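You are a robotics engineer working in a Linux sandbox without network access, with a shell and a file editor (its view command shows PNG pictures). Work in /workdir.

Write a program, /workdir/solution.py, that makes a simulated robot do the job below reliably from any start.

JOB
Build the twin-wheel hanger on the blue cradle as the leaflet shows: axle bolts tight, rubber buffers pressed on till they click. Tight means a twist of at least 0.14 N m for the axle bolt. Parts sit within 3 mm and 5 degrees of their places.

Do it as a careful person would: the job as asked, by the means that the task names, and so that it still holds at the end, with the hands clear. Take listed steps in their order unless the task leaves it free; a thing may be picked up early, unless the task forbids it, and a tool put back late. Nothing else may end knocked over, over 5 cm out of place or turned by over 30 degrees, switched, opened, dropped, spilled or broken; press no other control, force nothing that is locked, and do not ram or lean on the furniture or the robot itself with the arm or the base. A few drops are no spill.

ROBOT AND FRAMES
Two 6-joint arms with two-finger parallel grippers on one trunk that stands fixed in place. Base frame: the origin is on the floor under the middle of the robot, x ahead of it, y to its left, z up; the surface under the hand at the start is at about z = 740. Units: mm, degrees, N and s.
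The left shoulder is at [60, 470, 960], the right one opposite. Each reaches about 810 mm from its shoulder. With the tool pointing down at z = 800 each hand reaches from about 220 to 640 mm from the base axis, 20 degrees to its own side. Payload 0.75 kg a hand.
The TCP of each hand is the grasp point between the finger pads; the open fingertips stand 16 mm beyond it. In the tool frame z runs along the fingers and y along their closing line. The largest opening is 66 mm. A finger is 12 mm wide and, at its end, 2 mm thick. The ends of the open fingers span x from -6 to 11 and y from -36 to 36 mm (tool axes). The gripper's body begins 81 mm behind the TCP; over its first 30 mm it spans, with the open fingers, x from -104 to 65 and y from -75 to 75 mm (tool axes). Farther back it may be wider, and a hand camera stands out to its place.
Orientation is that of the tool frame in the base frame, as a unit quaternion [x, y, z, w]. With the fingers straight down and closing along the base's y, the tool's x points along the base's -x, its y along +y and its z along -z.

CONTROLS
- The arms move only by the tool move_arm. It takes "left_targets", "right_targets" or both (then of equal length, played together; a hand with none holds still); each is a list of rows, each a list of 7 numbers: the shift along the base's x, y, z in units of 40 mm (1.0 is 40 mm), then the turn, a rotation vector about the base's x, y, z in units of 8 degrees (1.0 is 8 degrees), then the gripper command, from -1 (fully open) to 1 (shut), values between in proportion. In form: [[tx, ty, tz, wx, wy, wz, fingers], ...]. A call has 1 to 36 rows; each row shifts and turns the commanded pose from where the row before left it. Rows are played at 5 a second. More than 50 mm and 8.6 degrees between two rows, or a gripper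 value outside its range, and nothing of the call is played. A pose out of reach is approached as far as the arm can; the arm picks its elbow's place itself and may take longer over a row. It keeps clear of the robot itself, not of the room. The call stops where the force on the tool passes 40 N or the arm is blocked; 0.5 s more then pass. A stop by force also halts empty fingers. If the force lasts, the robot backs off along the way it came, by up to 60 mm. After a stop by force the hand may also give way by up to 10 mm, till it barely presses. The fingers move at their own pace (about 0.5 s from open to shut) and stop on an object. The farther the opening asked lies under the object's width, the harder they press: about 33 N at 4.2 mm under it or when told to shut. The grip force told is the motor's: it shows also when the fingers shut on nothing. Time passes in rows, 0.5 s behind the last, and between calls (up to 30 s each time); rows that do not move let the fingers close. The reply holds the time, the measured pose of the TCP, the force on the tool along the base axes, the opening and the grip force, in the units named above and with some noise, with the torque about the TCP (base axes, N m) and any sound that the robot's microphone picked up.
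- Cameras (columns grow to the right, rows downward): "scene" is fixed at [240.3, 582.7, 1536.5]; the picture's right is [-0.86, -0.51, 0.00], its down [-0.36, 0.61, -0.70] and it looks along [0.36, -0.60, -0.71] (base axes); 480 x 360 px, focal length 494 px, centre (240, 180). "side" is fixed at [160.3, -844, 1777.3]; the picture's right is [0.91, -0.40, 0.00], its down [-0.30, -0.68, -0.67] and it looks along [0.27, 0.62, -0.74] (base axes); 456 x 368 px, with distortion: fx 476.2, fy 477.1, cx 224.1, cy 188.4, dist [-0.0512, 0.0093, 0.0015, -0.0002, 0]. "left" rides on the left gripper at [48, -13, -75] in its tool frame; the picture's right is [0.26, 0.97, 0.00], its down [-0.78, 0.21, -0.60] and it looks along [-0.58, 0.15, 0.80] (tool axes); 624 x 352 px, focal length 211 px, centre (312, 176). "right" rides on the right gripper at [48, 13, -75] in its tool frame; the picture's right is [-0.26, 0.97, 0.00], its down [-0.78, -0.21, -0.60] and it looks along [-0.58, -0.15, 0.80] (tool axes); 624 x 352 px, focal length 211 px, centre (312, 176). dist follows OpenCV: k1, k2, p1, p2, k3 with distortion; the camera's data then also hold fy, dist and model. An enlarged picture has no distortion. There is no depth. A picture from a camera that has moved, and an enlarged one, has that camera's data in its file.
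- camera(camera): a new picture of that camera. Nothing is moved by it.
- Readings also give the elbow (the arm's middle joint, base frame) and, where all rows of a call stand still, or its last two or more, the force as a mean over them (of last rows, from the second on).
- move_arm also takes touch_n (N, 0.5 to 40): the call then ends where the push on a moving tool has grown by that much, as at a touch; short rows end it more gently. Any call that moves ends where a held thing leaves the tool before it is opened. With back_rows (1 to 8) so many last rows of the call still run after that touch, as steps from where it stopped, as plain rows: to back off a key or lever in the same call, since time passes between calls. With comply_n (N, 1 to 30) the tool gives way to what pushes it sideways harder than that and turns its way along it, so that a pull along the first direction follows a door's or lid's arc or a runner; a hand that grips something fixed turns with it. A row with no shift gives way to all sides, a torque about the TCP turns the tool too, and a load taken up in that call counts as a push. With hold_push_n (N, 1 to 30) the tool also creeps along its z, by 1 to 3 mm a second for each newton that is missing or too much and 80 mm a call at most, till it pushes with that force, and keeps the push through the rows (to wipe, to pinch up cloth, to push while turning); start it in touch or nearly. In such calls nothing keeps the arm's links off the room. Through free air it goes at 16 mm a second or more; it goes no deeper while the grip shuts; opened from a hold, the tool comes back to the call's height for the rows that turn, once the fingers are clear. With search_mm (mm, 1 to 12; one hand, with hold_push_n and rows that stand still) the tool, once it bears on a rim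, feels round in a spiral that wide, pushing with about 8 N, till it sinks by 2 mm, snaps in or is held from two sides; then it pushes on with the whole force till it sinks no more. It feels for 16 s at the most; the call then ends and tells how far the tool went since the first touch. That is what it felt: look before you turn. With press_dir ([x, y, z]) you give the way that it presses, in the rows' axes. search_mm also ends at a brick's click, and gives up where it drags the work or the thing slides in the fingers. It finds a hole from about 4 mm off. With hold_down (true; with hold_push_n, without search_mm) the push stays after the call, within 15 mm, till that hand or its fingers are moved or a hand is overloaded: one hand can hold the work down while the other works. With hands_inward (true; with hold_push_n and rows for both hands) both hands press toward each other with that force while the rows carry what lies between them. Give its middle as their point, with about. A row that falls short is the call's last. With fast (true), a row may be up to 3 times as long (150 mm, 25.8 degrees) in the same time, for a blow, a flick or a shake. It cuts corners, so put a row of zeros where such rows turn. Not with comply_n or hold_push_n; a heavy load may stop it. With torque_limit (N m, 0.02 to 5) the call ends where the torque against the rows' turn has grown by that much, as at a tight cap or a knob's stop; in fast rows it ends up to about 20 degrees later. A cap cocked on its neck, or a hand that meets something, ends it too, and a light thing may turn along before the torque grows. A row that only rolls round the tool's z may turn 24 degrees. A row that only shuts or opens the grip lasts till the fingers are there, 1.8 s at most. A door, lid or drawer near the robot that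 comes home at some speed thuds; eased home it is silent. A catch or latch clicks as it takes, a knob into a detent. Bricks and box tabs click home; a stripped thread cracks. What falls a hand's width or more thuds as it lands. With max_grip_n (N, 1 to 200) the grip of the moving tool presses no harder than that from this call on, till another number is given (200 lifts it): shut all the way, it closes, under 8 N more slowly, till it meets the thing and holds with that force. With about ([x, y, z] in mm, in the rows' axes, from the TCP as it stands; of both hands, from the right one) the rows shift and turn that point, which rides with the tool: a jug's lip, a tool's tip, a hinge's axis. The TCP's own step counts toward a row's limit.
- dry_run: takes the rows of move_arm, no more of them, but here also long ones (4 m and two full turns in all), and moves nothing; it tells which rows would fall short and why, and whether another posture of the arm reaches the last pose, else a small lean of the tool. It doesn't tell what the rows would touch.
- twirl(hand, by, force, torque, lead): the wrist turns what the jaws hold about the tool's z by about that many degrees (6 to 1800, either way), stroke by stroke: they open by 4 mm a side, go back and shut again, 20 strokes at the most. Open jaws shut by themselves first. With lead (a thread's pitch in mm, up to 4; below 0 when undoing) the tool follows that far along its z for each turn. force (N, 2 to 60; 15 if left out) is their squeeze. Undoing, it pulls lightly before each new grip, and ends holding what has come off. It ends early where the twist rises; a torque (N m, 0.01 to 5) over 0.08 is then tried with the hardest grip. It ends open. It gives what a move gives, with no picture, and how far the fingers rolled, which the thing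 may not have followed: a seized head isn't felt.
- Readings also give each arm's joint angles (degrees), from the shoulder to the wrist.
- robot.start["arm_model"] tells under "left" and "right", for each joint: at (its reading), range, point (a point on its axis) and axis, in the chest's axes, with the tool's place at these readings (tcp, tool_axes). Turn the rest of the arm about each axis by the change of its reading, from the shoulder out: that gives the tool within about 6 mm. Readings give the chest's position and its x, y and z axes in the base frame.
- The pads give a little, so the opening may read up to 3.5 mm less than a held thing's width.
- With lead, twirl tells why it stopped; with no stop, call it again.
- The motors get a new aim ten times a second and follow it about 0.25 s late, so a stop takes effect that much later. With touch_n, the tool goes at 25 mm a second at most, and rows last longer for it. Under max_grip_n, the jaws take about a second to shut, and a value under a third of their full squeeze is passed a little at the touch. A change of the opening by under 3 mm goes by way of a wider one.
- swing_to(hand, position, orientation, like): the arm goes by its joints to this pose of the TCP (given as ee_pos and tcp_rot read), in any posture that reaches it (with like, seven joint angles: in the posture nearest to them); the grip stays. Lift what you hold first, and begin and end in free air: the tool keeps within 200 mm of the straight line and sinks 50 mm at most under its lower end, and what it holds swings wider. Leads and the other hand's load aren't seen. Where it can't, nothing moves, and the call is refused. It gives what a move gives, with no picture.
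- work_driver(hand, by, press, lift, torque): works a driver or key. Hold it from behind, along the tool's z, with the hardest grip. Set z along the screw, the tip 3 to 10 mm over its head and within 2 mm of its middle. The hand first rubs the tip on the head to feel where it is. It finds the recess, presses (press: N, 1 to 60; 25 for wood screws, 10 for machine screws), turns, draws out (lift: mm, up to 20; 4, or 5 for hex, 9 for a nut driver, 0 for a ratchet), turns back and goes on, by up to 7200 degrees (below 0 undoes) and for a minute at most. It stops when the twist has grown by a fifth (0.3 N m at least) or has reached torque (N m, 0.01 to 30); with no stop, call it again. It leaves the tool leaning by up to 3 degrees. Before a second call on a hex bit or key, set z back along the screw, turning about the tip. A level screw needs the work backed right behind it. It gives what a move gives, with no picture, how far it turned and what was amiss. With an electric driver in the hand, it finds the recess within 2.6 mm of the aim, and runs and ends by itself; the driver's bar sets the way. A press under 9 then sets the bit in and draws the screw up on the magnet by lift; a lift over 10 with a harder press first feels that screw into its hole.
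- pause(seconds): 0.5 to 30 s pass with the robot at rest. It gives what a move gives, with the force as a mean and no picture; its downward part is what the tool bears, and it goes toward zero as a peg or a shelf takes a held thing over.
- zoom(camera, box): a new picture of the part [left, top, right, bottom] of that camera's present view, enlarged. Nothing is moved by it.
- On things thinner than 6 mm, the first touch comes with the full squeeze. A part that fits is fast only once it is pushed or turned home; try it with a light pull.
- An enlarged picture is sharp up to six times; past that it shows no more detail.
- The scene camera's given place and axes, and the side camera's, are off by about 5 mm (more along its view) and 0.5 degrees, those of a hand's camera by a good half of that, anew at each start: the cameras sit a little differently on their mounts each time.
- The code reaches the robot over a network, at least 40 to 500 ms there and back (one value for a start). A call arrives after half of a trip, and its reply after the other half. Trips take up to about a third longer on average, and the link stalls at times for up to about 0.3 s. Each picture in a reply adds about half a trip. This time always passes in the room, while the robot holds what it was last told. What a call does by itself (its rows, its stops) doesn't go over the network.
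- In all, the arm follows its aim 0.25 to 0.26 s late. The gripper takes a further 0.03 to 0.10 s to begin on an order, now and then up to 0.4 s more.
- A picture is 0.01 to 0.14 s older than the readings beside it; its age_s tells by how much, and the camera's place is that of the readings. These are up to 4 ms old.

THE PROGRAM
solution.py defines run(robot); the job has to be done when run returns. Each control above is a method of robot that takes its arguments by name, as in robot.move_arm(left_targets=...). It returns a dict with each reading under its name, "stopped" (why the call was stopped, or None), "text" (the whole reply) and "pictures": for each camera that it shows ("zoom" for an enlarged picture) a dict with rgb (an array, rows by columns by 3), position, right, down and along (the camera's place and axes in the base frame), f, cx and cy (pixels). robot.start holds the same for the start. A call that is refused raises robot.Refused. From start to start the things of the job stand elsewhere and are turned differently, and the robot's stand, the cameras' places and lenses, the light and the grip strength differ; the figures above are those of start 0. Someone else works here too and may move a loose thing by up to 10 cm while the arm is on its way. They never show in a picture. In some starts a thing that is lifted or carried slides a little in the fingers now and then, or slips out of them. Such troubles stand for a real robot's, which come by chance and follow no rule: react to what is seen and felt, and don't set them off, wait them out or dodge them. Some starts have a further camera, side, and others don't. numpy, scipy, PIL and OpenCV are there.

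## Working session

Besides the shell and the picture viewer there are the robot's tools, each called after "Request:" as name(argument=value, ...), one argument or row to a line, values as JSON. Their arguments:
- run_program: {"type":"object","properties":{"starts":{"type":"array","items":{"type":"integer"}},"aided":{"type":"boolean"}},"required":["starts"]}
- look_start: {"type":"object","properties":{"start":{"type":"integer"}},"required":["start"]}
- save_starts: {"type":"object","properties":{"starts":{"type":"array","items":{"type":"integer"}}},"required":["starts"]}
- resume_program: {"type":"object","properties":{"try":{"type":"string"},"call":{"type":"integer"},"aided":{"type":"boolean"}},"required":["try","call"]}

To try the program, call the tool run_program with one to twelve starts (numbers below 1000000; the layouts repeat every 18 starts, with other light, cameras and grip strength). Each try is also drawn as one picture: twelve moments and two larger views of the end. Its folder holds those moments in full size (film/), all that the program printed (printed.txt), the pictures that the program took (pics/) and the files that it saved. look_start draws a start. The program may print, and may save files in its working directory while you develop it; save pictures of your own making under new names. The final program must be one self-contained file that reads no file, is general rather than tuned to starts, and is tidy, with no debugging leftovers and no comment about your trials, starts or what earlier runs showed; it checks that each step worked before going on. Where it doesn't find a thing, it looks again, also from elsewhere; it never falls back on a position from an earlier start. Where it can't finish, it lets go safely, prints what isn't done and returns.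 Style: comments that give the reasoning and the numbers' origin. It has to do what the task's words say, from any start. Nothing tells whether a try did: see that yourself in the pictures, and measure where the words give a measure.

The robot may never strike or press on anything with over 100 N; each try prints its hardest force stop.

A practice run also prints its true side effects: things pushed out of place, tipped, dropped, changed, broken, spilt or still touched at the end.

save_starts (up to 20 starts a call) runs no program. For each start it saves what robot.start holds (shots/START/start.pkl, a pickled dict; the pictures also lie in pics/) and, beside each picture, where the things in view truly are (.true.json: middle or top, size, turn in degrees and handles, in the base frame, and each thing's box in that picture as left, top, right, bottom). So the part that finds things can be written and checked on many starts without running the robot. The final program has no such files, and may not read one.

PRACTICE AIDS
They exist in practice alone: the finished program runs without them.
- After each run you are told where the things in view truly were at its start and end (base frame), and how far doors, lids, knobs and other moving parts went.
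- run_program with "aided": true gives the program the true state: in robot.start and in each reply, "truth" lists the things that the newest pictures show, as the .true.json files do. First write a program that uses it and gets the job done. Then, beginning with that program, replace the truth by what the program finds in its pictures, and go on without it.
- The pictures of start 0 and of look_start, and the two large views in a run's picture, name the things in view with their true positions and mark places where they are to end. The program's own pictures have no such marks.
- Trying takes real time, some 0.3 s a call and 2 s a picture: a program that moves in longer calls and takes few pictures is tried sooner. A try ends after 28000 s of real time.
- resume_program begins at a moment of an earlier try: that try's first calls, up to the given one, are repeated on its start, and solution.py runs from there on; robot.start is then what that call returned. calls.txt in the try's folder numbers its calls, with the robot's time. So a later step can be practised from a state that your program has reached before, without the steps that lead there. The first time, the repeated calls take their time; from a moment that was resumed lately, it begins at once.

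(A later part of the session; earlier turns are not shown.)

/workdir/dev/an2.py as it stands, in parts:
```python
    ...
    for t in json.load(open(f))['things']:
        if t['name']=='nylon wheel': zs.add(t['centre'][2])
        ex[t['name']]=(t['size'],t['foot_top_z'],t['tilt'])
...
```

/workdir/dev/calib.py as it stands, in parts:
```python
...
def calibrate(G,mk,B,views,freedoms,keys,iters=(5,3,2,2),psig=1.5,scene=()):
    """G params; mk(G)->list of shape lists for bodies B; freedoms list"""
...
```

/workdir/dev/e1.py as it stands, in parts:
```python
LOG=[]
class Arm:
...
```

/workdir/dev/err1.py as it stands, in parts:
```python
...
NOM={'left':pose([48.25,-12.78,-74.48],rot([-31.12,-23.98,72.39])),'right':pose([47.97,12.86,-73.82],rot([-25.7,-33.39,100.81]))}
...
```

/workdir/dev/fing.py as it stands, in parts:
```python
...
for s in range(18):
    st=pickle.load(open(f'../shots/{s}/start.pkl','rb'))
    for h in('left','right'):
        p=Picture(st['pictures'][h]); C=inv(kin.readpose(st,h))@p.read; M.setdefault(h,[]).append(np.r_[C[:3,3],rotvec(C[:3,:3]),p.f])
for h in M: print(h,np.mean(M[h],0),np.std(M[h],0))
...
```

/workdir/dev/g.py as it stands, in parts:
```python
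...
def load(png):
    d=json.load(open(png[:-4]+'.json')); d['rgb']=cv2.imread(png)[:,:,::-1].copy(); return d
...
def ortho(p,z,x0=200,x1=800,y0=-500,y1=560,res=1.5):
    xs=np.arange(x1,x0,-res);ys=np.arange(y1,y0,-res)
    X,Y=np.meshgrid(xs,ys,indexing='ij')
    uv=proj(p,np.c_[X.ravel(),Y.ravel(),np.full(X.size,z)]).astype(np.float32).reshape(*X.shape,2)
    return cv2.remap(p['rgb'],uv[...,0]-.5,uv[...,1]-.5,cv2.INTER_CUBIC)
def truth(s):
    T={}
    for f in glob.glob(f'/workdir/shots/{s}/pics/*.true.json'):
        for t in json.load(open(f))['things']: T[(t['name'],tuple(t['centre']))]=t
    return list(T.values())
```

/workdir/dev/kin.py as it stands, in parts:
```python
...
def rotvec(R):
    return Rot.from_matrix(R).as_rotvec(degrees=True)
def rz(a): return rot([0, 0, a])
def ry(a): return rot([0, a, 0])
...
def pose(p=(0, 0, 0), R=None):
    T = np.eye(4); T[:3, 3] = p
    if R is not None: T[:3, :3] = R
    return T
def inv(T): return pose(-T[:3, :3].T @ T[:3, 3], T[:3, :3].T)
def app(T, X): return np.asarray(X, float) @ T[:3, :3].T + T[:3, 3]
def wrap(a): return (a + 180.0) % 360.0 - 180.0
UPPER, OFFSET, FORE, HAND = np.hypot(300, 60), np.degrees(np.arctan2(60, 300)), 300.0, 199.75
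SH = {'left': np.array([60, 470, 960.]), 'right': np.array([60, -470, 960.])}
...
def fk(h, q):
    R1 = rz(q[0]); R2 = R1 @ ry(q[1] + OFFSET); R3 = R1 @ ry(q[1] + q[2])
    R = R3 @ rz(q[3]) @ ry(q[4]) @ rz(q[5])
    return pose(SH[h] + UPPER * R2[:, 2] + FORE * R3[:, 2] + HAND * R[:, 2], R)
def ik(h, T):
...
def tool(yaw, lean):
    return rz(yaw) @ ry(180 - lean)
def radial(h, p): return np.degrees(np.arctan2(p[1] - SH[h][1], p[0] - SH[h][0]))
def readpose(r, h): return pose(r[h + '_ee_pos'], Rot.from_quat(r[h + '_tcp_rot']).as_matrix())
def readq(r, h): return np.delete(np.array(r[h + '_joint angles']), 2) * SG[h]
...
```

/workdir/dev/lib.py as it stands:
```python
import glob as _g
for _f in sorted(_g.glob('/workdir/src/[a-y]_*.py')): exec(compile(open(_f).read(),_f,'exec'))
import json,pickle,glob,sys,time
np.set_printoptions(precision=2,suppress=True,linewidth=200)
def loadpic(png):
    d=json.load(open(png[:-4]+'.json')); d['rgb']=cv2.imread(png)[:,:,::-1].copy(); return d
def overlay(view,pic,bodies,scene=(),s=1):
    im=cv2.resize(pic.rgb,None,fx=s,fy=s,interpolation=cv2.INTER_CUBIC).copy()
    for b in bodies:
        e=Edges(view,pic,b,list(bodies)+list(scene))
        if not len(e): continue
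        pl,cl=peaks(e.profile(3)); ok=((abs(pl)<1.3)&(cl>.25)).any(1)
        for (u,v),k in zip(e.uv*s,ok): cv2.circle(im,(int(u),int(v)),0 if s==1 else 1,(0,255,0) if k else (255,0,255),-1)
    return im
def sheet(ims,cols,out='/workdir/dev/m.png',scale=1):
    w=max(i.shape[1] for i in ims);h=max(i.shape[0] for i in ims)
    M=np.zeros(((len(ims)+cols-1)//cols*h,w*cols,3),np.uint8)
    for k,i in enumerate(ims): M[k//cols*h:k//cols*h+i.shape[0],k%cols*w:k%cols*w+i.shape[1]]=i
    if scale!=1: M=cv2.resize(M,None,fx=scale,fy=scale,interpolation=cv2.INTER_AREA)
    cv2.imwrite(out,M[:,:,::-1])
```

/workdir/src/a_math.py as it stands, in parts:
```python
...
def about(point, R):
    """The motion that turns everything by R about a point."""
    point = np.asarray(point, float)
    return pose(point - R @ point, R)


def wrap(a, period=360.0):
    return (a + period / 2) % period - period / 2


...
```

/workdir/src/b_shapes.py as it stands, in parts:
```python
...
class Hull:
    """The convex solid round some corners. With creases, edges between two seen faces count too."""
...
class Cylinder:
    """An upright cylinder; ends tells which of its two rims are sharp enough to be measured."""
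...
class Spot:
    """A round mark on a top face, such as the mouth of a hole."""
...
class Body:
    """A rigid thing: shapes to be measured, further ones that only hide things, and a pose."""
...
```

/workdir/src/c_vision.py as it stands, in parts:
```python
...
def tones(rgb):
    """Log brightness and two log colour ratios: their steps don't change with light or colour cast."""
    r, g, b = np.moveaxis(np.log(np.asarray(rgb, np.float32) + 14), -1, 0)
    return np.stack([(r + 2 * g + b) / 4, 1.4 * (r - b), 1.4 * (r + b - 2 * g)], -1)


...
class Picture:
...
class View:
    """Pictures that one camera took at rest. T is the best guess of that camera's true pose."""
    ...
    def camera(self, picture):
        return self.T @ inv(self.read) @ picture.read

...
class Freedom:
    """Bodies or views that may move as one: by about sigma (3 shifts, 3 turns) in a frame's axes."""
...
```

```bash
cd /workdir/dev; cat > err2.py <<'E'
from lib import *
import kin
from scipy.optimize import least_squares
D=pickle.load(open('err.pkl','rb'))
def lever(h,q):
    # gravity torques (Nm-ish) about J2,J3,J4,J5
    T=kin.fk(h,q); z=T[:3,2]; R1=kin.rz(q[0]); R3=R1@kin.ry(q[1]+q[2]); R4=R3@kin.rz(q[3])
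    e=kin.SH[h]+305.8*(R1@kin.ry(q[1]+11.3))[:,2]; w=T[:3,3]-200*z; c=w+100*z-20*T[:3,0]
    def tq(p,ax,ms): return sum(m*np.cross(x-p,[0,0,-9.81])@ax for m,x in ms)/1000
    hand=[(1.0,c)]; fore=hand+[(.75,(e+w)/2)]; up=fore+[(.8,(kin.SH[h]+2*e)/3)]
    return np.array([0,tq(kin.SH[h],R1[:,1],up),tq(e,R1[:,1],fore),tq(w,R3[:,2],hand),tq(w,R4[:,1],hand),tq(w,z,hand)])
for mode in ('off','off+g','off+g+sin'):
 for d in ('007_start0','007_start18','007_start36'):
    S=[o for o in D if o['d']==d and o['i']<19]
    for o in S: o['q']=kin.ik(o['h'],o['Tr']); o['g']=lever(o['h'],o['q'])
    def res(x,raw=False):
        out=[]; W=pose([x[0],x[1],x[2]])@about([537,0,752],rz(x[3]))
        for o in S:
            p=x[4:].reshape(2,-1)[int(o['h']=='right')]
            dq=p[:6].copy()
            if 'g' in mode: dq=dq+p[6:12]*o['g']*[0,.1,.2,.5,.5,1]
            if 'sin' in mode: dq=dq+p[12:18]*.5*np.sin(o['q']*RAD)+p[18:24]*.5*np.cos(o['q']*RAD)
            T=kin.fk(o['h'],o['q']+dq); M=W@o['Tt']
            e=np.r_[M[:3,3]-T[:3,3],rotvec(M[:3,:3]@T[:3,:3].T)]
            out.append(e if raw else e/np.hypot(o['spread']*.7,[.3,.3,.3,.05,.05,.05]))
        return np.array(out) if raw else np.r_[np.concatenate(out),x[:4]/[5,5,3,1],x[4:]/1.5]
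    n={'off':6,'off+g':12,'off+g+sin':24}[mode]
    r=least_squares(res,np.zeros(4+2*n),loss='soft_l1'); e=res(r.x,True)
    print(mode,d,'chi',np.sqrt(np.mean(res(r.x)**2)).round(2),'rms',np.sqrt((e**2).mean(0)),'cr',r.x[:4]); print(r.x[4:].reshape(2,-1))
E
python3 err2.py
```

```text
off 007_start0 chi 1.37 rms [1.18 0.73 1.17 0.27 0.3  0.14] cr [ 3.91  2.79  5.89 -0.02]
[[ 0.41 -0.14  0.27  0.04  0.57 -1.82]
 [-0.64 -0.27 -0.04  2.41  0.45 -2.76]]
off 007_start18 chi 1.54 rms [1.3  0.74 1.25 0.34 0.32 0.17] cr [ 4.75  3.36  7.71 -0.07]
[[ 0.49 -0.52  0.54  0.05  0.43 -1.72]
 [-0.75 -0.39 -0.1   2.27  0.5  -2.73]]
off 007_start36 chi 1.46 rms [1.21 0.73 1.14 0.26 0.31 0.17] cr [ 3.64  3.07  8.33 -0.08]
[[ 0.44 -0.58  0.56  0.05  0.61 -1.74]
 [-0.71 -0.42 -0.16  2.32  0.5  -2.75]]
off+g 007_start0 chi 1.29 rms [1.18 0.73 1.1  0.27 0.29 0.14] cr [ 3.75  2.88  6.15 -0.01]
[[ 0.41 -0.44  0.3   0.03  0.6  -1.84 -0.    0.23  0.05  0.24 -0.27 -0.06]
 [-0.63 -1.12  0.88  2.39  0.48 -2.74 -0.    0.82 -1.06 -0.22 -0.36 -0.  ]]
off+g 007_start18 chi 1.44 rms [1.32 0.78 1.11 0.31 0.3  0.17] cr [ 4.8   3.66  7.66 -0.03]
[[ 0.5  -1.15  0.72  0.08  0.45 -1.75  0.    0.6  -0.12 -0.15 -0.38  0.06]
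 [-0.75 -0.93  0.68  2.27  0.55 -2.76 -0.    0.6  -1.01 -0.68 -0.38 -0.03]]
off+g 007_start36 chi 1.37 rms [1.21 0.72 1.04 0.25 0.29 0.16] cr [ 3.67  3.34  8.42 -0.05]
[[ 0.45 -1.15  0.78  0.06  0.64 -1.77 -0.    0.55 -0.19  0.12 -0.36  0.01]
 [-0.71 -0.91  0.57  2.32  0.55 -2.78  0.    0.53 -0.92 -0.64 -0.41 -0.03]]
off+g+sin 007_start0 chi 1.15 rms [0.89 0.65 1.09 0.27 0.29 0.14] cr [2.41 2.54 7.92 0.01]
[[ 0.21 -1.19  0.45  0.11  0.37 -1.97  0.    0.83  0.36  0.76 -0.17 -0.    0.51 -0.29 -0.3   0.69  1.17  0.08  0.66  0.01 -0.62 -0.16 -0.35 -0.04]
 [ 0.59 -0.28  0.34  2.31  0.66 -2.71 -0.   -0.24 -0.03 -0.07 -0.55  0.02 -1.03  0.83  0.15  0.33 -0.21  0.14 -2.3  -1.26 -0.41  0.21  0.03 -0.06]]
off+g+sin 007_start18 chi 1.24 rms [0.88 0.71 1.07 0.32 0.28 0.17] cr [ 3.42  2.5  10.63 -0.05]
[[ 0.14 -2.31  0.21  0.21  0.34 -1.89  0.    1.74  0.57  0.27 -0.34  0.02  0.85 -0.1   0.07  0.34  1.43 -0.18  1.26 -0.4  -1.32 -0.28 -0.19 -0.03]
 [ 0.36 -0.15 -0.16  2.04  0.62 -2.74  0.   -0.6   0.01 -0.22 -0.42 -0.03 -0.77  1.3   1.17  0.61  0.17  0.14 -2.37 -1.79 -0.33  0.51  0.04  0.03]]
off+g+sin 007_start36 chi 1.19 rms [0.85 0.61 1.03 0.24 0.29 0.16] cr [ 1.99  2.95 11.26 -0.03]
[[ 0.16 -2.09  0.66  0.25  0.63 -1.92 -0.    1.21  0.39  0.53 -0.42  0.02  0.82 -0.04 -0.13  0.48  1.14 -0.01  1.11 -0.24 -0.85 -0.42 -0.55  0.  ]
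 [ 0.67 -0.43  0.05  1.93  0.7  -2.74 -0.   -0.42 -0.04 -0.17 -0.49 -0.04 -1.14  1.1   0.45  0.5  -0.05  0.02 -2.61 -1.23 -0.37  0.91  0.24  0.03]]
```

```bash
cd /workdir/dev; cat > lay.py <<'E'
from lib import *
import g,kin
from err1 import mk,G
out={}
for s in range(18):
    st=pickle.load(open(f'../shots/{s}/start.pkl','rb'))
    T=g.truth(s); C=[]
    for cam in('scene','side'):
        if cam not in st['pictures']: continue
        p=st['pictures'][cam]; o=g.ortho(p,752,250,750,-300,400,2).astype(float); t=tones(o)
        m=((t[...,1]-np.median(t[...,1]))<-.4).astype(np.uint8)
        k=np.ones((89,122),np.float32); sc=cv2.filter2D(m.astype(np.float32)-.15,-1,k); i,j=np.unravel_index(sc.argmax(),sc.shape); C.append((sc.max(),750-2*i,400-2*j))
    _,cx,cy=max(C)
    def f(n):
        r=[]
        for t in T:
            if t['name']==n and not any(norm(np.subtract(t['centre'],q['centre']))<3 for q in r): r.append(t)
        return r
    d=lambda p:'%d/%d'%tuple(np.hypot(p[0]-60,p[1]-y) for y in(470,-470))
    fr=f('hanger frame'); bo=f('axle board')
    print(s,'cr',cx,cy,'axL',d((cx+45,cy+50)),'axR',d((cx+45,cy-50)),'stR',d((cx+45,cy-108)),'| fr',[(*map(int,t['centre'][:2]),int(wrap(t['yaw']+90)),t['tilt']) for t in fr],'bo',[(*map(int,t['centre'][:2]),d(t['centre'])) for t in bo],'wh',[(*map(int,t['centre'][:2]),) for t in f('nylon wheel')],'bolt',[(*map(int,t['centre'][:2]),int(t['yaw'])) for t in f('axle bolt')])
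    out[s]=dict(cradle=(cx,cy),things=T)
print(st['chest position'],[k for k in st])
pickle.dump(out,open('layouts.pkl','wb'))
E
python3 lay.py | tr -d "'" | sed 's/, /,/g'
```

```text
0 cr 536 0 axL 669/736 axR 736/669 stR 778/634 | fr [(592,225,14,6)] bo [(575,-195,841/583)] wh [(421,29),(410,-346)] bolt [(581,-300,-135),(407,-231,-14)]
1 cr 486 -6 axL 635/697 axR 706/627 stR 750/590 | fr [(495,217,88,5)] bo [(499,-243,837/494)] wh [(346,19),(349,-135)] bolt [(450,-148,5),(343,-289,40)]
2 cr 494 102 axL 574/785 axR 635/708 stR 675/666 | fr [(407,341,137,5)] bo [(489,-82,699/578)] wh [(342,60),(344,-194)] bolt [(625,-208,1),(468,-179,9)]
3 cr 486 -52 axL 666/663 axR 740/597 stR 786/563 | fr [(494,213,72,0)] bo [(481,-277,857/463)] wh [(313,0),(309,-369)] bolt [(494,-192,-95),(608,-166,102)]
4 cr 432 -6 axL 596/661 axR 671/587 stR 717/548 | fr [(458,229,18,0)] bo [(479,-216,803/489)] wh [(321,-218),(296,-54)] bolt [(288,-139,-76),(413,-340,-74)]
5 cr 486 54 axL 596/742 axR 662/668 stR 704/628 | fr [(374,264,142,6)] bo [(543,-186,814/560)] wh [(318,45),(362,-92)] bolt [(298,-187,35),(596,-17,18)]
6 cr 546 -4 axL 679/740 axR 746/674 stR 787/640 | fr [(525,257,-176,0)] bo [(541,-218,839/543)] wh [(381,-158),(373,-260)] bolt [(676,-91,-32),(660,-342,-106)]
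7 cr 438 84 axL 540/737 axR 607/657 stR 650/614 | fr [(345,349,22,0)] bo [(496,-110,725/565)] wh [(273,-89),(321,-217)] bolt [(298,16,-118),(595,-246,-11)]
8 cr 484 4 axL 626/703 axR 697/632 stR 741/594 | fr [(519,212,-96,0)] bo [(514,-220,825/518)] wh [(343,-165),(318,-268)] bolt [(613,-331,166),(602,12,-35)]
9 cr 432 -14 axL 601/655 axR 677/582 stR 724/543 | fr [(445,238,157,5)] bo [(466,-235,813/469)] wh [(310,9),(284,-297)] bolt [(341,-110,-171),(584,-36,-165)]
10 cr 544 40 axL 651/770 axR 714/701 stR 754/664 | fr [(410,296,-82,0)] bo [(565,-175,819/584)] wh [(395,73),(417,-296)] bolt [(723,-187,-15),(597,-82,-83)]
11 cr 482 -54 axL 665/659 axR 739/593 stR 785/559 | fr [(435,234,-108,0)] bo [(515,-275,872/495)] wh [(338,-176),(325,-367)] bolt [(349,-250,-152),(419,-195,115)]
12 cr 484 96 axL 570/774 axR 632/697 stR 672/655 | fr [(473,327,28,0)] bo [(515,-125,749/571)] wh [(358,111),(344,-77)] bolt [(566,-208,25),(593,-11,168)]
13 cr 488 -4 axL 635/699 axR 705/629 stR 749/593 | fr [(467,227,120,1)] bo [] wh [(340,-93),(318,-272)] bolt [(555,-147,-153),(595,49,158)]
14 cr 492 152 axL 547/824 axR 602/744 stR 639/701 | fr [(448,411,-129,0)] bo [(523,-66,708/614)] wh [(330,93),(431,-172)] bolt [(649,-159,91),(294,-150,127)]
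15 cr 490 96 axL 574/777 axR 636/701 stR 676/659 | fr [(407,387,-104,0)] bo [(535,-126,762/586)] wh [(360,197),(377,-208)] bolt [(418,-34,-78),(347,13,173)]
16 cr 490 -52 axL 669/666 axR 743/600 stR 789/567 | fr [(427,180,76,5)] bo [(508,-285,877/484)] wh [(609,-149),(354,-74)] bolt [(365,-407,70),(488,-181,-79)]
17 cr 446 54 axL 565/717 axR 634/640 stR 678/599 | fr [(410,271,-106,12)] bo [(418,-162,726/472)] wh [(315,0),(288,-296)] bolt [(658,-232,-26),(592,-230,69)]
[-0.2,-0.1,960.1] [stopped,text,time,left_ee_pos,left_tcp_rot,left_wrist_force,left_moment,left_gripper_width,left_finger_force,left_joint angles,left_elbow,right_ee_pos,right_tcp_rot,right_wrist_force,right_moment,right_gripper_width,right_finger_force,right_joint angles,right_elbow,chest position,chest axes,pictures,arm_model]
```

```bash
cd /workdir/dev; cat > an8.py <<'E'
from lib import *
import kin
log=pickle.load(open('../runs/008_start0/log.pkl','rb'));h='left'
q0=log[0]['u']
for l in log[:34]+log[41:]:
    R=kin.readpose(l['r'],h); q=kin.ik(h,R); U=kin.fk(h,l['u'])
    print(l['kind'],(l['u']-q0).round(1)[[0,1]],(q-q0).round(2),(rz(-q[0])@(U[:3,3]-R[:3,3])).round(1),l['r']['time'])
E
python3 an8.py | sed 's/  */ /g'
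```

```text
move [0. 0.] [-0.08 0.49 1.23 0.2 0.2 -0.53] [ 7.2 0.3 13.7] 3.0
stair [0.1 0.1] [-0.08 0.82 1. 0.28 0.15 -0.35] [ 6.6 1.8 15. ] 3.9
stair [0.2 0.3] [-0.08 0.91 0.84 0.36 0.14 0.02] [ 6. 3.2 14. ] 4.9
stair [0.3 0.5] [0.01 0.96 0.74 0.43 0.24 0.19] [ 5.8 3.7 13.1] 5.8
stair [0.4 0.6] [0.03 1.47 0.12 0.93 0.77 0.2 ] [ 5.7 3.8 14.6] 6.8
stair [0.5 0.8] [ 0.07 1.57 -0.08 1.24 0.72 0.24] [ 4.7 4.2 13.5] 7.8
stair [0.6 0.9] [ 0.43 1.61 -0.14 1.02 1.27 1.14] [ 6.2 2.4 13.4] 8.8
stair [0.7 1. ] [ 0.46 1.79 -0.31 1.38 1.36 1.16] [ 6. 2.8 13.5] 9.7
stair [0.8 1.2] [ 0.46 1.81 -0.4 1.77 1.45 1.2 ] [ 5.8 3.3 12.4] 10.7
stair [0.9 1.4] [ 0.63 1.73 -0.2 1.69 1.08 1.29] [ 5.2 3.4 11.3] 11.7
stair [1. 1.5] [ 0.65 1.96 -0.38 2. 1.41 1.65] [ 5.8 4. 12.1] 12.6
stair [1.1 1.6] [ 0.81 2.14 -0.52 1.93 1.62 1.95] [ 6.1 4. 12.6] 13.7
stair [1.2 1.8] [ 0.84 2.23 -0.59 2.24 1.82 1.95] [ 6.5 4.5 12.5] 14.7
stair [1.3 2. ] [ 0.92 2.17 -0.41 2.65 1.45 1.73] [ 5.9 4.1 11.6] 15.6
stair [1.4 2.1] [ 1.04 2.38 -0.73 2.85 1.9 2.5 ] [ 6.2 3.9 11.6] 16.6
stair [1.5 2.2] [ 1.19 2.99 -1.7 2.8 2.77 2.92] [ 5.9 4. 12.5] 17.5
stair [1.6 2.4] [ 1.28 3.17 -2.07 3.11 2.82 2.88] [ 4.6 3.8 11.3] 18.5
stair [1.7 2.5] [ 1.28 3.16 -1.85 3.66 2.64 2.77] [ 4.8 4. 11.4] 19.5
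stair [1.8 2.7] [ 1.49 3.38 -1.79 3.53 2.85 3.62] [ 6.2 3.7 13.6] 20.4
stair [1.9 2.9] [ 1.63 3.61 -2.3 3.62 3.29 4. ] [ 5.7 3.5 12.6] 21.4
stair [2. 3.] [ 1.69 3.59 -2.17 3.83 2.74 3.73] [ 4.3 4. 11.6] 22.4
stair [1.9 2.9] [ 1.74 3.63 -2.22 3.81 2.75 3.79] [ 4.3 1.8 12.6] 23.3
stair [1.8 2.7] [ 1.76 3.63 -2.19 3.8 2.72 3.82] [ 4.6 -0.1 13.6] 24.3
stair [1.7 2.5] [ 1.75 3.6 -2.11 3.58 2.72 3.49] [ 5. -1.1 14.8] 25.3
stair [1.6 2.4] [ 1.72 3.61 -2.02 3.03 2.33 3.48] [ 4.3 -0.9 15.9] 26.4
stair [1.5 2.2] [ 1.73 3.73 -2.22 3.03 2.78 3.46] [ 5.3 -2.7 17.5] 27.5
stair [1.4 2.1] [ 1.67 3.58 -1.94 2.73 2.3 3.04] [ 4.8 -2.8 17.8] 28.5
stair [1.3 2. ] [ 1.48 3.61 -1.7 2.6 2.22 2.91] [ 5.9 -2. 20.4] 29.6
stair [1.2 1.8] [ 1.41 3.69 -1.21 2.5 1.73 2.71] [ 6.9 -2.6 24.7] 30.5
stair [1.1 1.6] [ 1.14 3.68 -1.25 2.43 1.86 2.47] [ 7.2 -1.1 25.4] 31.5
stair [1. 1.5] [ 1.17 3.61 -1.15 2.36 1.91 2.02] [ 7.8 -2.9 26.3] 32.5
stair [0.9 1.4] [ 1.16 3.56 -1.11 1.89 1.66 2.12] [ 7.2 -3.3 26.7] 33.7
stair [0.8 1.2] [ 1.1 3.42 -0.76 1.81 1.15 1.86] [ 7. -3.9 27.6] 34.6
stair [0.7 1. ] [ 0.99 3.26 -0.56 1.7 1.08 1.92] [ 7.4 -4.1 27.9] 35.6
rep [1.5 2.2] [ 1.44 2.59 -0.62 2.71 1.95 2.81] [ 7.3 1.5 13.8] 43.8
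rep [0. 0.] [ 0.16 2.53 -0.3 0.14 0.51 0.43] [ 5.7 -2.2 27.1] 45.0
rep [1.5 2.2] [ 1.64 3.02 -1.43 2.52 2.27 2.89] [ 5.6 -0.2 13.9] 46.1
rep [0. 0.] [0.16 2.35 0.25 0.28 0.18 0.36] [ 6.8 -2.5 28.1] 47.5
rep [1.5 2.2] [ 1.5 3.03 -1.2 2.45 2.25 3. ] [ 6.7 1.5 15.5] 48.8
rep [0. 0.] [0.15 2.18 0.36 0.01 0.16 0.48] [ 6.8 -1.7 26.9] 49.9
rep [1.5 2.2] [ 1.27 2.69 -0.87 2.95 2.02 2.58] [ 6.5 2.7 13.4] 51.1
rep [0. 0.] [0.06 2.32 0.26 0.17 0.27 0.17] [ 7.1 -1.2 28. ] 52.3
slow [1.5 2.2] [ 1.22 2.81 -1.27 3.03 2.46 2.57] [ 6.4 3. 12.8] 55.4
slow [0. 0.] [ 0.3 2.41 -0.07 0.11 0.41 0.43] [ 6.2 -3.6 27.1] 58.6
slow [1.5 2.2] [ 1.26 2.58 -0.93 2.72 2.26 2.89] [ 6.8 3.5 12.2] 61.7
slow [0. 0.] [ 0.22 2.48 -0.13 0.04 0.35 0.27] [ 5.9 -2.5 27.4] 64.9
slow [1.5 2.2] [ 1.27 2.86 -1.14 3. 2.17 2.89] [ 6.2 2.6 13.8] 68.1
slow [0. 0.] [ 0.2 2.18 0.47 -0.04 0.05 0.67] [ 7. -2.2 27.5] 71.2
```

```bash
cd /workdir/dev; cat > geo3.py <<'E'
from lib import *
from calib import calibrate
from err1 import fmask,NOM
import kin
log=pickle.load(open('/workdir/runs/004_start0/log.pkl','rb'))
MT=pickle.load(open('mounts.pkl','rb')); C=MT[1][1]
dq=np.array([-0.64,-0.27,-0.04,2.41,0.45,-2.76])
views=[]
for l in log:
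    if l['kind']=='pic' and l['cam']==l['h']=='right':
        p=Picture(l['p'])
        if l['zoom']: views[-1].pictures.append(p)
        else:
            T=kin.fk('right',kin.ik('right',p.read@inv(NOM['right']))+dq)@C; views.append(View(p,T))
V=views[4:7]
for v in V: v.pictures=v.pictures[1:2]; v.T=v.camera(v.pictures[0]); v.read=v.pictures[0].read
G=dict(af=9.5,hz=30,L=42,ch=1.0,sr=4,tz=1,tr=3.2,wr=28,wh=18,br=6.6,lip=3,r1=10,r2=21)
def mk(G):
    g=type('g',(),G)
    def hexa(r,z): return [(*(rz(60*k)[:2,0]*r/np.cos(30*RAD)),z) for k in range(6)]
    bolt=lambda:[Hull(hexa(g.af,g.hz)+hexa(g.af,g.L-g.ch),'steel',True),Cylinder(0,0,g.sr,g.tz,g.hz,'steel',(False,False)),Cylinder(0,0,g.tr,0,g.tz,'steel',(True,False))]
    return [bolt(),bolt(),[Cylinder(0,0,g.wr,g.wh-g.lip,g.wh,'white',(False,True)),Cylinder(0,0,g.wr,0,g.lip,'white',(True,False)),Spot(0,0,g.br,g.wh,'hole')]]
B=[Body(n,s) for n,s in zip('abw',mk(G))]
def lie(p,yaw,roll): return pose(p,rz(yaw)@ry(80)@rz(roll))@pose([0,0,-21])
ims=[]
for b,v,p in zip(B,V,([581,-300,747],[407,-231,747],None)):
    v.bodies=[b]; best=[]
    if p is None: b.T=pose([410,-346,740]); print(fit(v,[b],[Freedom(b,[8,8,4,1,1,0])]))
    else:
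        for yaw in range(0,360,30):
            for roll in(0,30):
                b.T=lie(p,yaw,roll); r=fit(v,[b],[Freedom(b,[6,6,3,2,2,10],pose(p))])[b]; best.append((r[0],yaw,roll,b.T.copy()))
        best.sort(key=lambda a:-a[0]); print([(round(a[0],2),a[1],a[2]) for a in best[:5]]); b.T=best[0][3]
F=[Freedom(b,[4,4,4,3,3,3]) for b in B]
calibrate(G,mk,B,V,F,['hz','L','sr','tr','br','wh'],(6,5,4,3,2,2))
for b in B: print(app(b.T,[0,0,21]),b.T[:3,2],b.T[:3,0])
sheet([overlay(v,v.pictures[0],v.bodies) for v in V],3,scale=.9)
E
python3 geo3.py
```

```text
[(0.69, 120, 30), (0.69, 150, 30), (0.47, 120, 0), (0.44, 150, 0), (0.41, 270, 0)]
[(0.56, 270, 30), (0.54, 240, 30), (0.42, 270, 0), (0.41, 240, 0), (0.22, 60, 0)]
{<lib.Body object at 0x7fa11fb3e710>: (0.7210526315789474, 190)}
rms 0.666 0.78
rms 0.661 0.79
rms 0.585 0.8
rms 0.431 0.82
rms 0.311 0.81
rms 0.309 0.81
hz=30.71(0.43) L=41.07(0.43) sr=3.96(0.03) tr=3.53(0.42) br=7.28(0.02) wh=16.07(0.52)
[ 579.26 -297.59  751.25] [-0.7   0.7   0.17] [-0.45 -0.25 -0.85]
[ 406.35 -231.8   750.24] [-0.24 -0.95  0.17] [ 0.45 -0.27 -0.85]
[ 409.93 -345.45  763.77] [-0.01 -0.    1.  ] [ 1.   -0.    0.01]
```

View /workdir/dev/m.png

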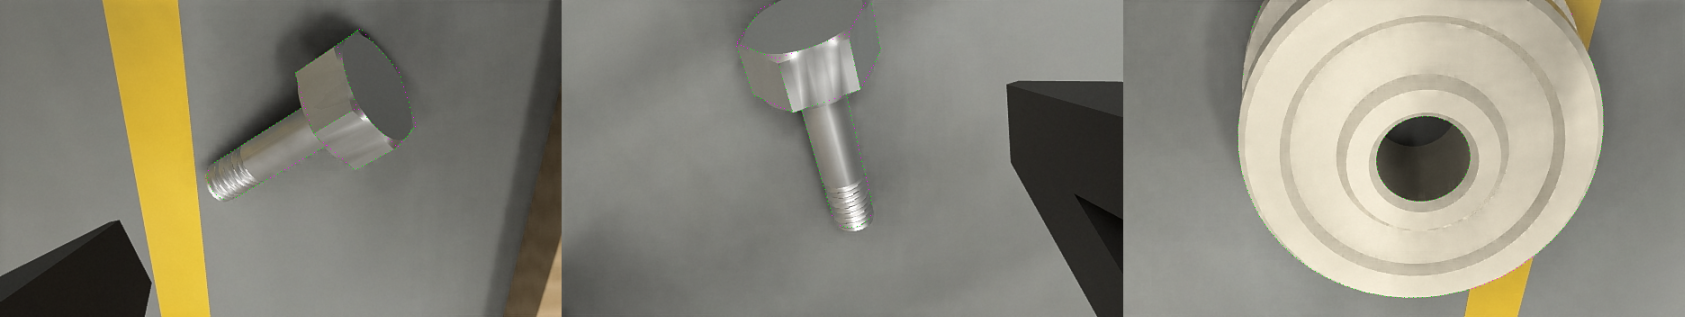

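```bash
cd /workdir/dev; cat > an9.py <<'E'
from lib import *
import kin
def jac(h,q):
    return np.array([np.r_[(kin.fk(h,q+.01*e)[:3,3]-kin.fk(h,q)[:3,3])/1000,np.radians(rotvec(kin.fk(h,q+.01*e)[:3,:3]@kin.fk(h,q)[:3,:3].T))]/np.radians(.01) for e in np.eye(6)]).T
def lever(h,q):
    T=kin.fk(h,q); z=T[:3,2]; R1=kin.rz(q[0]); R3=R1@kin.ry(q[1]+q[2]); R4=R3@kin.rz(q[3])
    e=kin.SH[h]+305.8*(R1@kin.ry(q[1]+11.3))[:,2]; w=T[:3,3]-200*z; c=w+100*z-20*T[:3,0]
    def tq(p,ax,ms): return sum(m*np.cross(x-p,[0,0,-9.81])@ax for m,x in ms)/1000
    hand=[(1.0,c)]; fore=hand+[(.75,(e+w)/2)]; up=fore+[(.8,(kin.SH[h]+2*e)/3)]
    return np.array([0,tq(kin.SH[h],R1[:,1],up),tq(e,R1[:,1],fore),tq(w,R3[:,2],hand),tq(w,R4[:,1],hand),tq(w,z,hand)])
for d in ('007_start0','007_start18'):
  log=pickle.load(open(f'../runs/{d}/log.pkl','rb'))
  for h in kin.SH:
    M=[l for l in log if l['h']==h and l['kind'] in('move','press')]
    U=np.array([l['u'] for l in M]);Qj=np.array([kin.readq(l['r'],h) for l in M]);Q=np.array([kin.ik(h,kin.readpose(l['r'],h)) for l in M])
    print(d,h,'q-qj',(Q-Qj).mean(0),(Q-Qj).std(0))
    tau=np.array([-jac(h,q).T@np.r_[l['r'].get(h+'_mean force') or l['r'][h+'_wrist_force'],l['r'][h+'_moment']] for q,l in zip(Q,M)])
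    Gv=np.array([lever(h,q) for q in Q]); s=np.r_[np.zeros((1,6)),np.sign(np.diff(Qj,axis=0))*(abs(np.diff(Qj,axis=0))>.35)]; free=np.arange(len(M))<106
    for j in range(6):
        A=np.c_[tau[:,j],Gv[:,j],np.ones(len(M))]; y=(U-Qj)[:,j]; c=np.linalg.lstsq(A,y,rcond=None)[0]
        m=free&(s[:,j]!=0); A2=np.c_[s[m,j],Gv[m,j],np.ones(m.sum())]; c2=np.linalg.lstsq(A2,y[m],rcond=None)[0]; c3=np.linalg.lstsq(A2,tau[m,j],rcond=None)[0]
        print(' J',j+1,'lag~tau,g,1',c,np.std(A@c-y).round(2),' lag~s,g,1',c2,np.std(A2@c2-y[m]).round(2),' tau~s,g,1',c3,np.std(A2@c3-tau[m,j]).round(2),'g',Gv[:,j].mean().round(2),Gv[:,j].std().round(2))
E
python3 an9.py | sed 's/  */ /g'
```

```text
007_start0 left q-qj [ 0. -0.11 0.15 0.01 -0.07 -0.05] [0.04 0.05 0.09 0.09 0.09 0.1 ]
 J 1 lag~tau,g,1 [0.28 0. 0.06] 0.25 lag~s,g,1 [ 0.18 0. -0.05] 0.13 tau~s,g,1 [ 0.13 0. -0.02] 0.28 g 0.0 0.0
 J 2 lag~tau,g,1 [ 0.39 0.16 -2.37] 1.88 lag~s,g,1 [ 0.77 -0.18 0.13] 0.21 tau~s,g,1 [ 0.22 -0.22 1.89] 0.45 g 9.51 0.75
 J 3 lag~tau,g,1 [ 0.31 0.41 -1.73] 0.96 lag~s,g,1 [ 0.32 0.2 -1.05] 0.49 tau~s,g,1 [ 0.7 0.26 -1.01] 0.49 g 4.03 0.22
 J 4 lag~tau,g,1 [ 0.4 -0.68 -0.05] 0.22 lag~s,g,1 [ 0.1 -0.67 0.01] 0.22 tau~s,g,1 [-0.01 -0.07 -0. ] 0.1 g 0.04 0.31
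 J 5 lag~tau,g,1 [ 0.34 -3.69 0.07] 1.85 lag~s,g,1 [ 0. -0.47 -0.01] 0.34 tau~s,g,1 [-0.11 0. -0.03] 0.57 g 0.28 0.19
 J 6 lag~tau,g,1 [ 4.85 -4.6 -0.07] 0.32 lag~s,g,1 [ 0.27 -3.48 -0.12] 0.31 tau~s,g,1 [0.03 0.39 0.01] 0.02 g -0.0 0.01
007_start0 right q-qj [-0.01 -0.1 0.15 0. -0.07 0.04] [0.03 0.06 0.11 0.09 0.1 0.09]
 J 1 lag~tau,g,1 [ 0.19 0. -0.1 ] 0.26 lag~s,g,1 [ 0.18 0. -0.03] 0.13 tau~s,g,1 [0.08 0. 0.03] 0.29 g 0.0 0.0
 J 2 lag~tau,g,1 [ 0.28 0.11 -1.67] 2.0 lag~s,g,1 [ 0.87 -0.14 -0.14] 0.29 tau~s,g,1 [ 0.31 -0.1 0.66] 0.42 g 9.6 0.88
 J 3 lag~tau,g,1 [ 0.61 0.3 -1.19] 1.27 lag~s,g,1 [ 0.38 -0.38 1.17] 0.63 tau~s,g,1 [ 0.58 -0.31 1.09] 0.42 g 4.07 0.23
 J 4 lag~tau,g,1 [-0.53 -0.88 0.17] 0.25 lag~s,g,1 [ 0.05 -0.96 0.14] 0.26 tau~s,g,1 [-0.01 -0.04 0.03] 0.11 g 0.01 0.31
 J 5 lag~tau,g,1 [ 0.15 -3.41 -0.15] 2.43 lag~s,g,1 [ 0.03 -0.81 0.14] 0.38 tau~s,g,1 [-0.24 -0.16 -0.04] 0.48 g 0.3 0.19
 J 6 lag~tau,g,1 [ 6.78 -6.65 -0.16] 0.36 lag~s,g,1 [ 0.3 -5.72 -0.1 ] 0.36 tau~s,g,1 [ 0.03 0.42 -0. ] 0.02 g -0.0 0.01
007_start18 left q-qj [ 0. -0.1 0.14 -0.02 -0.06 -0.04] [0.04 0.06 0.09 0.08 0.09 0.09]
 J 1 lag~tau,g,1 [0.23 0. 0.02] 0.26 lag~s,g,1 [ 0.21 0. -0.07] 0.15 tau~s,g,1 [0.12 0. 0.05] 0.33 g 0.0 0.0
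 J 2 lag~tau,g,1 [ 0.54 0.1 -2.03] 1.36 lag~s,g,1 [ 0.8 -0.16 -0.08] 0.22 tau~s,g,1 [ 0.17 -0.05 0.25] 0.48 g 9.52 0.74
 J 3 lag~tau,g,1 [ 0.36 -0.3 1.07] 0.66 lag~s,g,1 [ 0.42 -0.18 0.52] 0.37 tau~s,g,1 [ 0.63 0.3 -1.17] 0.45 g 4.03 0.22
 J 4 lag~tau,g,1 [-0.12 -0.9 -0. ] 0.24 lag~s,g,1 [ 0.12 -0.84 -0.02] 0.22 tau~s,g,1 [ 0.01 -0.07 0.01] 0.11 g 0.04 0.31
 J 5 lag~tau,g,1 [ 0.73 -2.23 -0.04] 1.27 lag~s,g,1 [ 0.04 -0.34 -0.05] 0.25 tau~s,g,1 [-0.11 -0.17 0.05] 0.51 g 0.28 0.19
 J 6 lag~tau,g,1 [ 5.87 -11.31 -0.03] 0.38 lag~s,g,1 [ 0.34 -4.22 -0.07] 0.35 tau~s,g,1 [ 0.02 0.38 -0. ] 0.03 g -0.0 0.01
007_start18 right q-qj [-0.01 -0.11 0.16 0.01 -0.07 0.03] [0.03 0.07 0.13 0.1 0.11 0.1 ]
 J 1 lag~tau,g,1 [ 0.06 0. -0.1 ] 0.22 lag~s,g,1 [ 0.15 0. -0.07] 0.13 tau~s,g,1 [-0.08 0. 0.03] 0.33 g 0.0 0.0
 J 2 lag~tau,g,1 [ 0.34 -0.06 0.03] 2.22 lag~s,g,1 [ 0.85 -0.29 1.29] 0.36 tau~s,g,1 [ 0.28 -0.09 0.73] 0.45 g 9.58 0.88
 J 3 lag~tau,g,1 [ 0.38 0.94 -4.19] 1.07 lag~s,g,1 [ 0.32 0.34 -1.82] 0.64 tau~s,g,1 [ 0.61 0.09 -0.45] 0.42 g 4.06 0.24
 J 4 lag~tau,g,1 [-0.22 -0.64 0.2 ] 0.29 lag~s,g,1 [ 0.11 -0.5 0.11] 0.22 tau~s,g,1 [ 0.03 -0.02 -0. ] 0.1 g 0.01 0.31
 J 5 lag~tau,g,1 [ 0.12 -2.55 -0.15] 2.04 lag~s,g,1 [-0.06 -0.5 0.01] 0.35 tau~s,g,1 [-0.27 -0.22 -0.04] 0.44 g 0.3 0.2
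 J 6 lag~tau,g,1 [ 4.63 -1.83 -0.13] 0.33 lag~s,g,1 [ 0.23 -9.24 -0.12] 0.33 tau~s,g,1 [0.02 0.22 0. ] 0.02 g -0.0 0.01
```

```bash
cd /workdir/dev; sed -i 's/np.hypot(300, 60), np.degrees(np.arctan2(60, 300))/np.hypot(300, 59.55), np.degrees(np.arctan2(59.55, 300))/' kin.py; cat > x.py <<'E'
def run(robot):
  try:
    h='left'; A=Arm(robot,h)
    p=[540,40,880]; T=pose(p,tool(radial(h,p),25))
    A.r=robot.swing_to(hand=h,position=p,orientation=Rot.from_matrix(T[:3,:3]).as_quat().tolist()); A.u=ik(h,T)
    def mv(kind,rows,**k):
        t=time.time(); r=robot.move_arm(left_targets=rows,**k); LOG.append(dict(kind=kind,r=r,t=time.time()-t))
    d=np.array([-.6,-.6,-.5])
    mv('pre',[[*(d*5/40),0,0,0,-1]]*4)
    for s in (.02,.1,.4,1.5):
        for i in range(9): mv(f't{s}',[[*(d*s/40),0,0,0,-1]])
    for i in range(9): mv('t.4z',[[*(d*.4/40),0,0,0,-1],[0,0,0,0,0,0,-1],[0,0,0,0,0,0,-1]])
    for i in range(9): mv('many',[[*(d*.1/40),0,0,0,-1]]*8)
    for i in range(6): mv('zero',[[0,0,0,0,0,0,-1]])
    for i in range(9): mv('touch',[[*(d*.4/40),0,0,0,-1]],touch_n=20)
    mv('long',[[0,0,.02,0,0,0,-1]]*36)
  finally:
    pickle.dump(LOG,open('log.pkl','wb'))
E
cat kin.py e1.py x.py > ../solution.py
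```

```text
(no output)
```

Request:
run_program(
  starts=[0],
)

```text
start 0: the program ran to its end; ended at 94 s after 72 calls; force stops 0; side effects: none; picture: runs/009_start0/film.png
truly, at the start (base frame, mm): hanger frame middle [592.0, 225.0, 767.0], turned -76.0 degrees; nylon wheel middle [421.0, 29.0, 749.0], turned 155.0 degrees; brass bush middle [598.0, -167.0, 773.0], turned -84.0 degrees; axle washer middle [548.0, -172.0, 770.0], turned -84.0 degrees; nylon wheel middle [410.0, -346.0, 749.0], turned 171.0 degrees; brass bush middle [603.0, -219.0, 773.0], turned -84.0 degrees; axle washer middle [553.0, -224.0, 770.0], turned -84.0 degrees; axle bolt middle [581.0, -300.0, 747.0], turned -135.0 degrees; rubber buffer middle [498.0, -177.0, 769.0], turned -84.0 degrees; axle bolt middle [407.0, -231.0, 747.0], turned -14.0 degrees; rubber buffer middle [503.0, -229.0, 769.0], turned -84.0 degrees; coil spring middle [395.0, -430.0, 751.0], turned -95.0 degrees; nylon guide middle [485.0, -395.0, 753.0], turned -84.0 degrees; nylon guide middle [475.0, -455.0, 753.0], turned -98.0 degrees; axle board middle [575.0, -195.0, 756.0], turned -84.0 degrees; latch plate middle [595.0, -435.0, 749.0], turned -87.0 degrees
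truly, at the end (base frame, mm): hanger frame middle [592.0, 225.0, 767.0], turned -76.0 degrees; nylon wheel middle [421.0, 29.0, 749.0], turned 155.0 degrees; brass bush middle [598.0, -167.0, 773.0], turned -84.0 degrees; axle washer middle [548.0, -172.0, 770.0], turned -84.0 degrees; nylon wheel middle [410.0, -346.0, 749.0], turned 171.0 degrees; brass bush middle [603.0, -219.0, 773.0], turned -84.0 degrees; axle washer middle [553.0, -224.0, 770.0], turned -84.0 degrees; axle bolt middle [581.0, -300.0, 747.0], turned -135.0 degrees; rubber buffer middle [498.0, -177.0, 769.0], turned -84.0 degrees; axle bolt middle [407.0, -231.0, 747.0], turned -14.0 degrees; rubber buffer middle [503.0, -229.0, 769.0], turned -84.0 degrees; frame rest middle [580.0, 235.0, 746.0], turned -173.0 degrees; axle board middle [575.0, -195.0, 756.0], turned -84.0 degrees; coil spring middle [395.0, -430.0, 751.0], turned -95.0 degrees; nylon guide middle [485.0, -395.0, 753.0], turned -84.0 degrees; leaflet middle [834.0, -53.0, 873.0], turned -92.0 degrees
```

```bash
cd /workdir/dev; cat > an10.py <<'E'
from lib import *
import kin,itertools
log=pickle.load(open('../runs/009_start0/log.pkl','rb'));h='left'
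prev=None
for k,g in itertools.groupby(log,lambda l:l['kind']):
    g=list(g); T=[kin.readpose(l['r'],h) for l in g]
    if len(g)<2: print(k,g[0]['t'],g[0]['r']['time']); continue
    P=np.array([t[:3,3] for t in T]); R=np.array([rotvec(t[:3,:3]@T[0][:3,:3].T) for t in T])
    print(k,'dp mean',np.diff(P,axis=0).mean(0),'sd',np.diff(P,axis=0).std(0),'dr sd',np.diff(R,axis=0).std(0),'t',np.mean([l['t'] for l in g]).round(2),g[-1]['r']['time'])
print(log[-3]['r']['text'])
E
python3 an10.py
```

```text
pre 1.3556773662567139 3.3
t0.02 dp mean [-0.11  0.   -0.24] sd [0.03 0.05 0.07] dr sd [0.04 0.05 0.01] t 1.03 11.9
t0.1 dp mean [-0.1  -0.12 -0.15] sd [0.13 0.12 0.05] dr sd [0.05 0.03 0.01] t 0.91 20.6
t0.4 dp mean [-0.15 -0.17 -0.2 ] sd [0.26 0.14 0.12] dr sd [0.05 0.02 0.  ] t 0.98 29.3
t1.5 dp mean [-0.76 -0.74 -0.74] sd [0.33 0.61 0.75] dr sd [0.09 0.14 0.06] t 0.99 38.0
t.4z dp mean [-0.17 -0.16 -0.34] sd [0.38 0.4  0.13] dr sd [0.03 0.08 0.02] t 1.3 50.2
many dp mean [-0.89 -0.76 -0.83] sd [0.49 0.48 0.51] dr sd [0.15 0.07 0.09] t 2.1 71.6
zero dp mean [ 0.   -0.1  -0.06] sd [0.11 0.11 0.1 ] dr sd [0. 0. 0.] t 1.04 77.3
touch dp mean [-0.16 -0.11 -0.19] sd [0.33 0.3  0.09] dr sd [0.02 0.05 0.  ] t 0.98 86.0
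long 6.374743461608887 94.0
time: 85.1
left_ee_pos: [505.4, 11.5, 837.7]
left_tcp_rot: [0.349, 0.915, -0.072, 0.19]
left_wrist_force: [1.0, 0.0, 0.6]
left_moment: [0.0, 0.03, -0.02]
left_gripper_width: 65.9
left_finger_force: 0.1
left_joint angles: [46.4, 51.3, 0.0, 54.3, -2.4, 51.2, 5.7]
left_elbow: [247.0, 274.0, 1100.9]
right_ee_pos: [374.1, -311.2, 1040.7]
right_tcp_rot: [-0.002, 1.0, -0.004, -0.01]
right_wrist_force: [0.6, -0.7, 0.2]
right_moment: [0.02, -0.01, 0.02]
right_gripper_width: 65.9
right_finger_force: 0.0
right_joint angles: [26.8, -0.5, 0.0, 94.4, 0.0, 87.4, 26.6]
right_elbow: [111.1, -444.1, 1261.0]
left joints allow a turn about the tool's z of: [180.0, -170.0]
chest position: [-0.1, -0.3, 960.0]
chest axes: [[1.0, 0.0, 0.0], [0.0, 1.0, 0.0], [0.0, 0.0, 1.0]]
```

```bash
cd /workdir/dev; cat > an11.py <<'E'
from lib import *
import kin
exec(open('an9.py').read().split('for d in')[0].split('import kin')[1])
for d in ('007_start0',):
  log=pickle.load(open(f'../runs/{d}/log.pkl','rb'))
  for h in kin.SH:
    for l in [l for l in log if l['h']==h and l['kind']=='press'][1:10]:
        q=kin.ik(h,kin.readpose(l['r'],h)); F=np.array(l['r'][h+'_mean force']); Mo=np.array(l['r'][h+'_moment']); J=jac(h,q)
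        print(h,l['r'][h+'_ee_pos'][2],'lag',(l['u']-q).round(2),'F',F,Mo,'tau',(-J.T@np.r_[F,Mo]).round(2))
E
python3 an11.py | sed 's/  */ /g'
```

```text
left 775.3 lag [ 0.26 -0.54 0.11 -0.16 -0.34 0.1 ] F [-3.46 3.13 10.95] [0.12 0.15 0.04] tau [ 0.07 5.19 1.59 0.06 -0.56 0.04]
left 775.2 lag [ 0.26 0.5 0.22 -0.16 -1.49 0.1 ] F [-11.45 10.44 21.49] [0.32 0.32 0.03] tau [ 0.3 8.94 0.87 0.09 -2.4 0.03]
left 775.3 lag [ 0.36 1.62 0.18 -0.24 -2.47 0.15] F [-0.54 0.62 0.16] [-0.02 -0.03 0. ] tau [-0.04 -0.02 -0.2 -0.01 -0.12 -0. ]
left 775.2 lag [ 0.41 2.75 -0. -0.35 -2.94 0.22] F [-3.88 3.74 8.39] [ 0.13 0.11 -0.02] tau [ 0.06 3.63 0.58 -0.02 -0.78 -0.02]
left 775.0 lag [ 0.38 3.95 -0.27 -0.25 -3.72 0.13] F [-10.59 9.93 22.5 ] [0.37 0.38 0. ] tau [ 0.21 9.66 1.47 0.05 -2.17 -0. ]
left 775.4 lag [ 0.39 5.16 -0.38 -0.32 -4.97 0.08] F [-1.67 1.41 1.5 ] [-0.01 0.02 0.02] tau [ 0.08 0.45 -0.29 0.05 -0.35 0.02]
left 775.4 lag [ 0.34 6.32 -0.63 -0.26 -5.35 0.06] F [-5.6 5.52 10.16] [ 0.16 0.12 -0.01] tau [ 0.01 4.18 0.28 -0.03 -1.18 -0.02]
left 775.5 lag [ 0.35 5.06 -0.23 -0.28 -4.78 0.01] F [ 0.79 -0.57 0.89] [-0.03 -0.03 0.01] tau [-0.1 0.73 0.65 -0.02 0.27 0.01]
left 775.5 lag [ 0.37 4. -0.07 -0.34 -5.01 0.11] F [ 0.32 -0.37 -1.52] [-0.03 -0.02 -0.01] tau [ 0.03 -0.74 -0.27 0.01 0.06 -0.01]
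right 772.8 lag [-0.3 -0.94 0.47 0.44 -0.75 -0.36] F [-0.93 -0.87 2.88] [-0.03 0.03 0.02] tau [-0.04 1.36 0.4 0.01 -0.15 0.02]
right 772.3 lag [-0.3 0.13 0.39 0.5 -1.64 -0.4 ] F [-8.45 -7.81 16.73] [-0.26 0.26 -0.03] tau [-0.17 7. 0.81 -0.06 -1.8 -0.03]
right 772.2 lag [-0.27 1.28 0.23 0.43 -2.48 -0.42] F [-14.65 -13.92 29.27] [-0.5 0.5 -0.02] tau [-0.17 12.18 1.32 -0.04 -3.21 -0.01]
right 772.9 lag [-0.36 2.44 0.25 0.16 -3.57 -0.35] F [-1.13 -0.69 0.04] [ 0.03 -0.05 -0.02] tau [-0.15 -0.16 -0.37 -0.04 -0.19 -0.02]
right 772.8 lag [-0.38 3.51 0.25 0.29 -4.43 -0.45] F [-4.34 -4.39 8.05] [-0.11 0.09 -0.05] tau [ 0.09 3.3 0.22 0. -0.94 -0.04]
right 772.6 lag [-0.34 4.73 -0.09 0.19 -5.17 -0.36] F [-11.03 -10.77 21.42] [-0.37 0.35 -0.02] tau [-0.02 8.85 0.81 -0. -2.42 -0.01]
right 773.0 lag [-0.37 6.03 -0.42 0.22 -6.13 -0.51] F [-1.33 -0.99 0.33] [-0.01 -0.06 -0.04] tau [-0.09 -0.08 -0.43 -0.01 -0.27 -0.03]
right 773.1 lag [-0.39 4.81 0.07 0.27 -6.53 -0.6 ] F [ 1.21 1.04 -1.48] [ 0.03 -0.03 -0.01] tau [ 0.07 -0.5 0.14 0.01 0.28 -0.01]
right 779.5 lag [-0.4 4.34 0.28 0.28 -6.53 -0.5 ] F [ 0.06 -0.03 -1.48] [ 0. -0.03 0.01] tau [ 0.03 -0.81 -0.43 0.03 -0.04 0.01]
```

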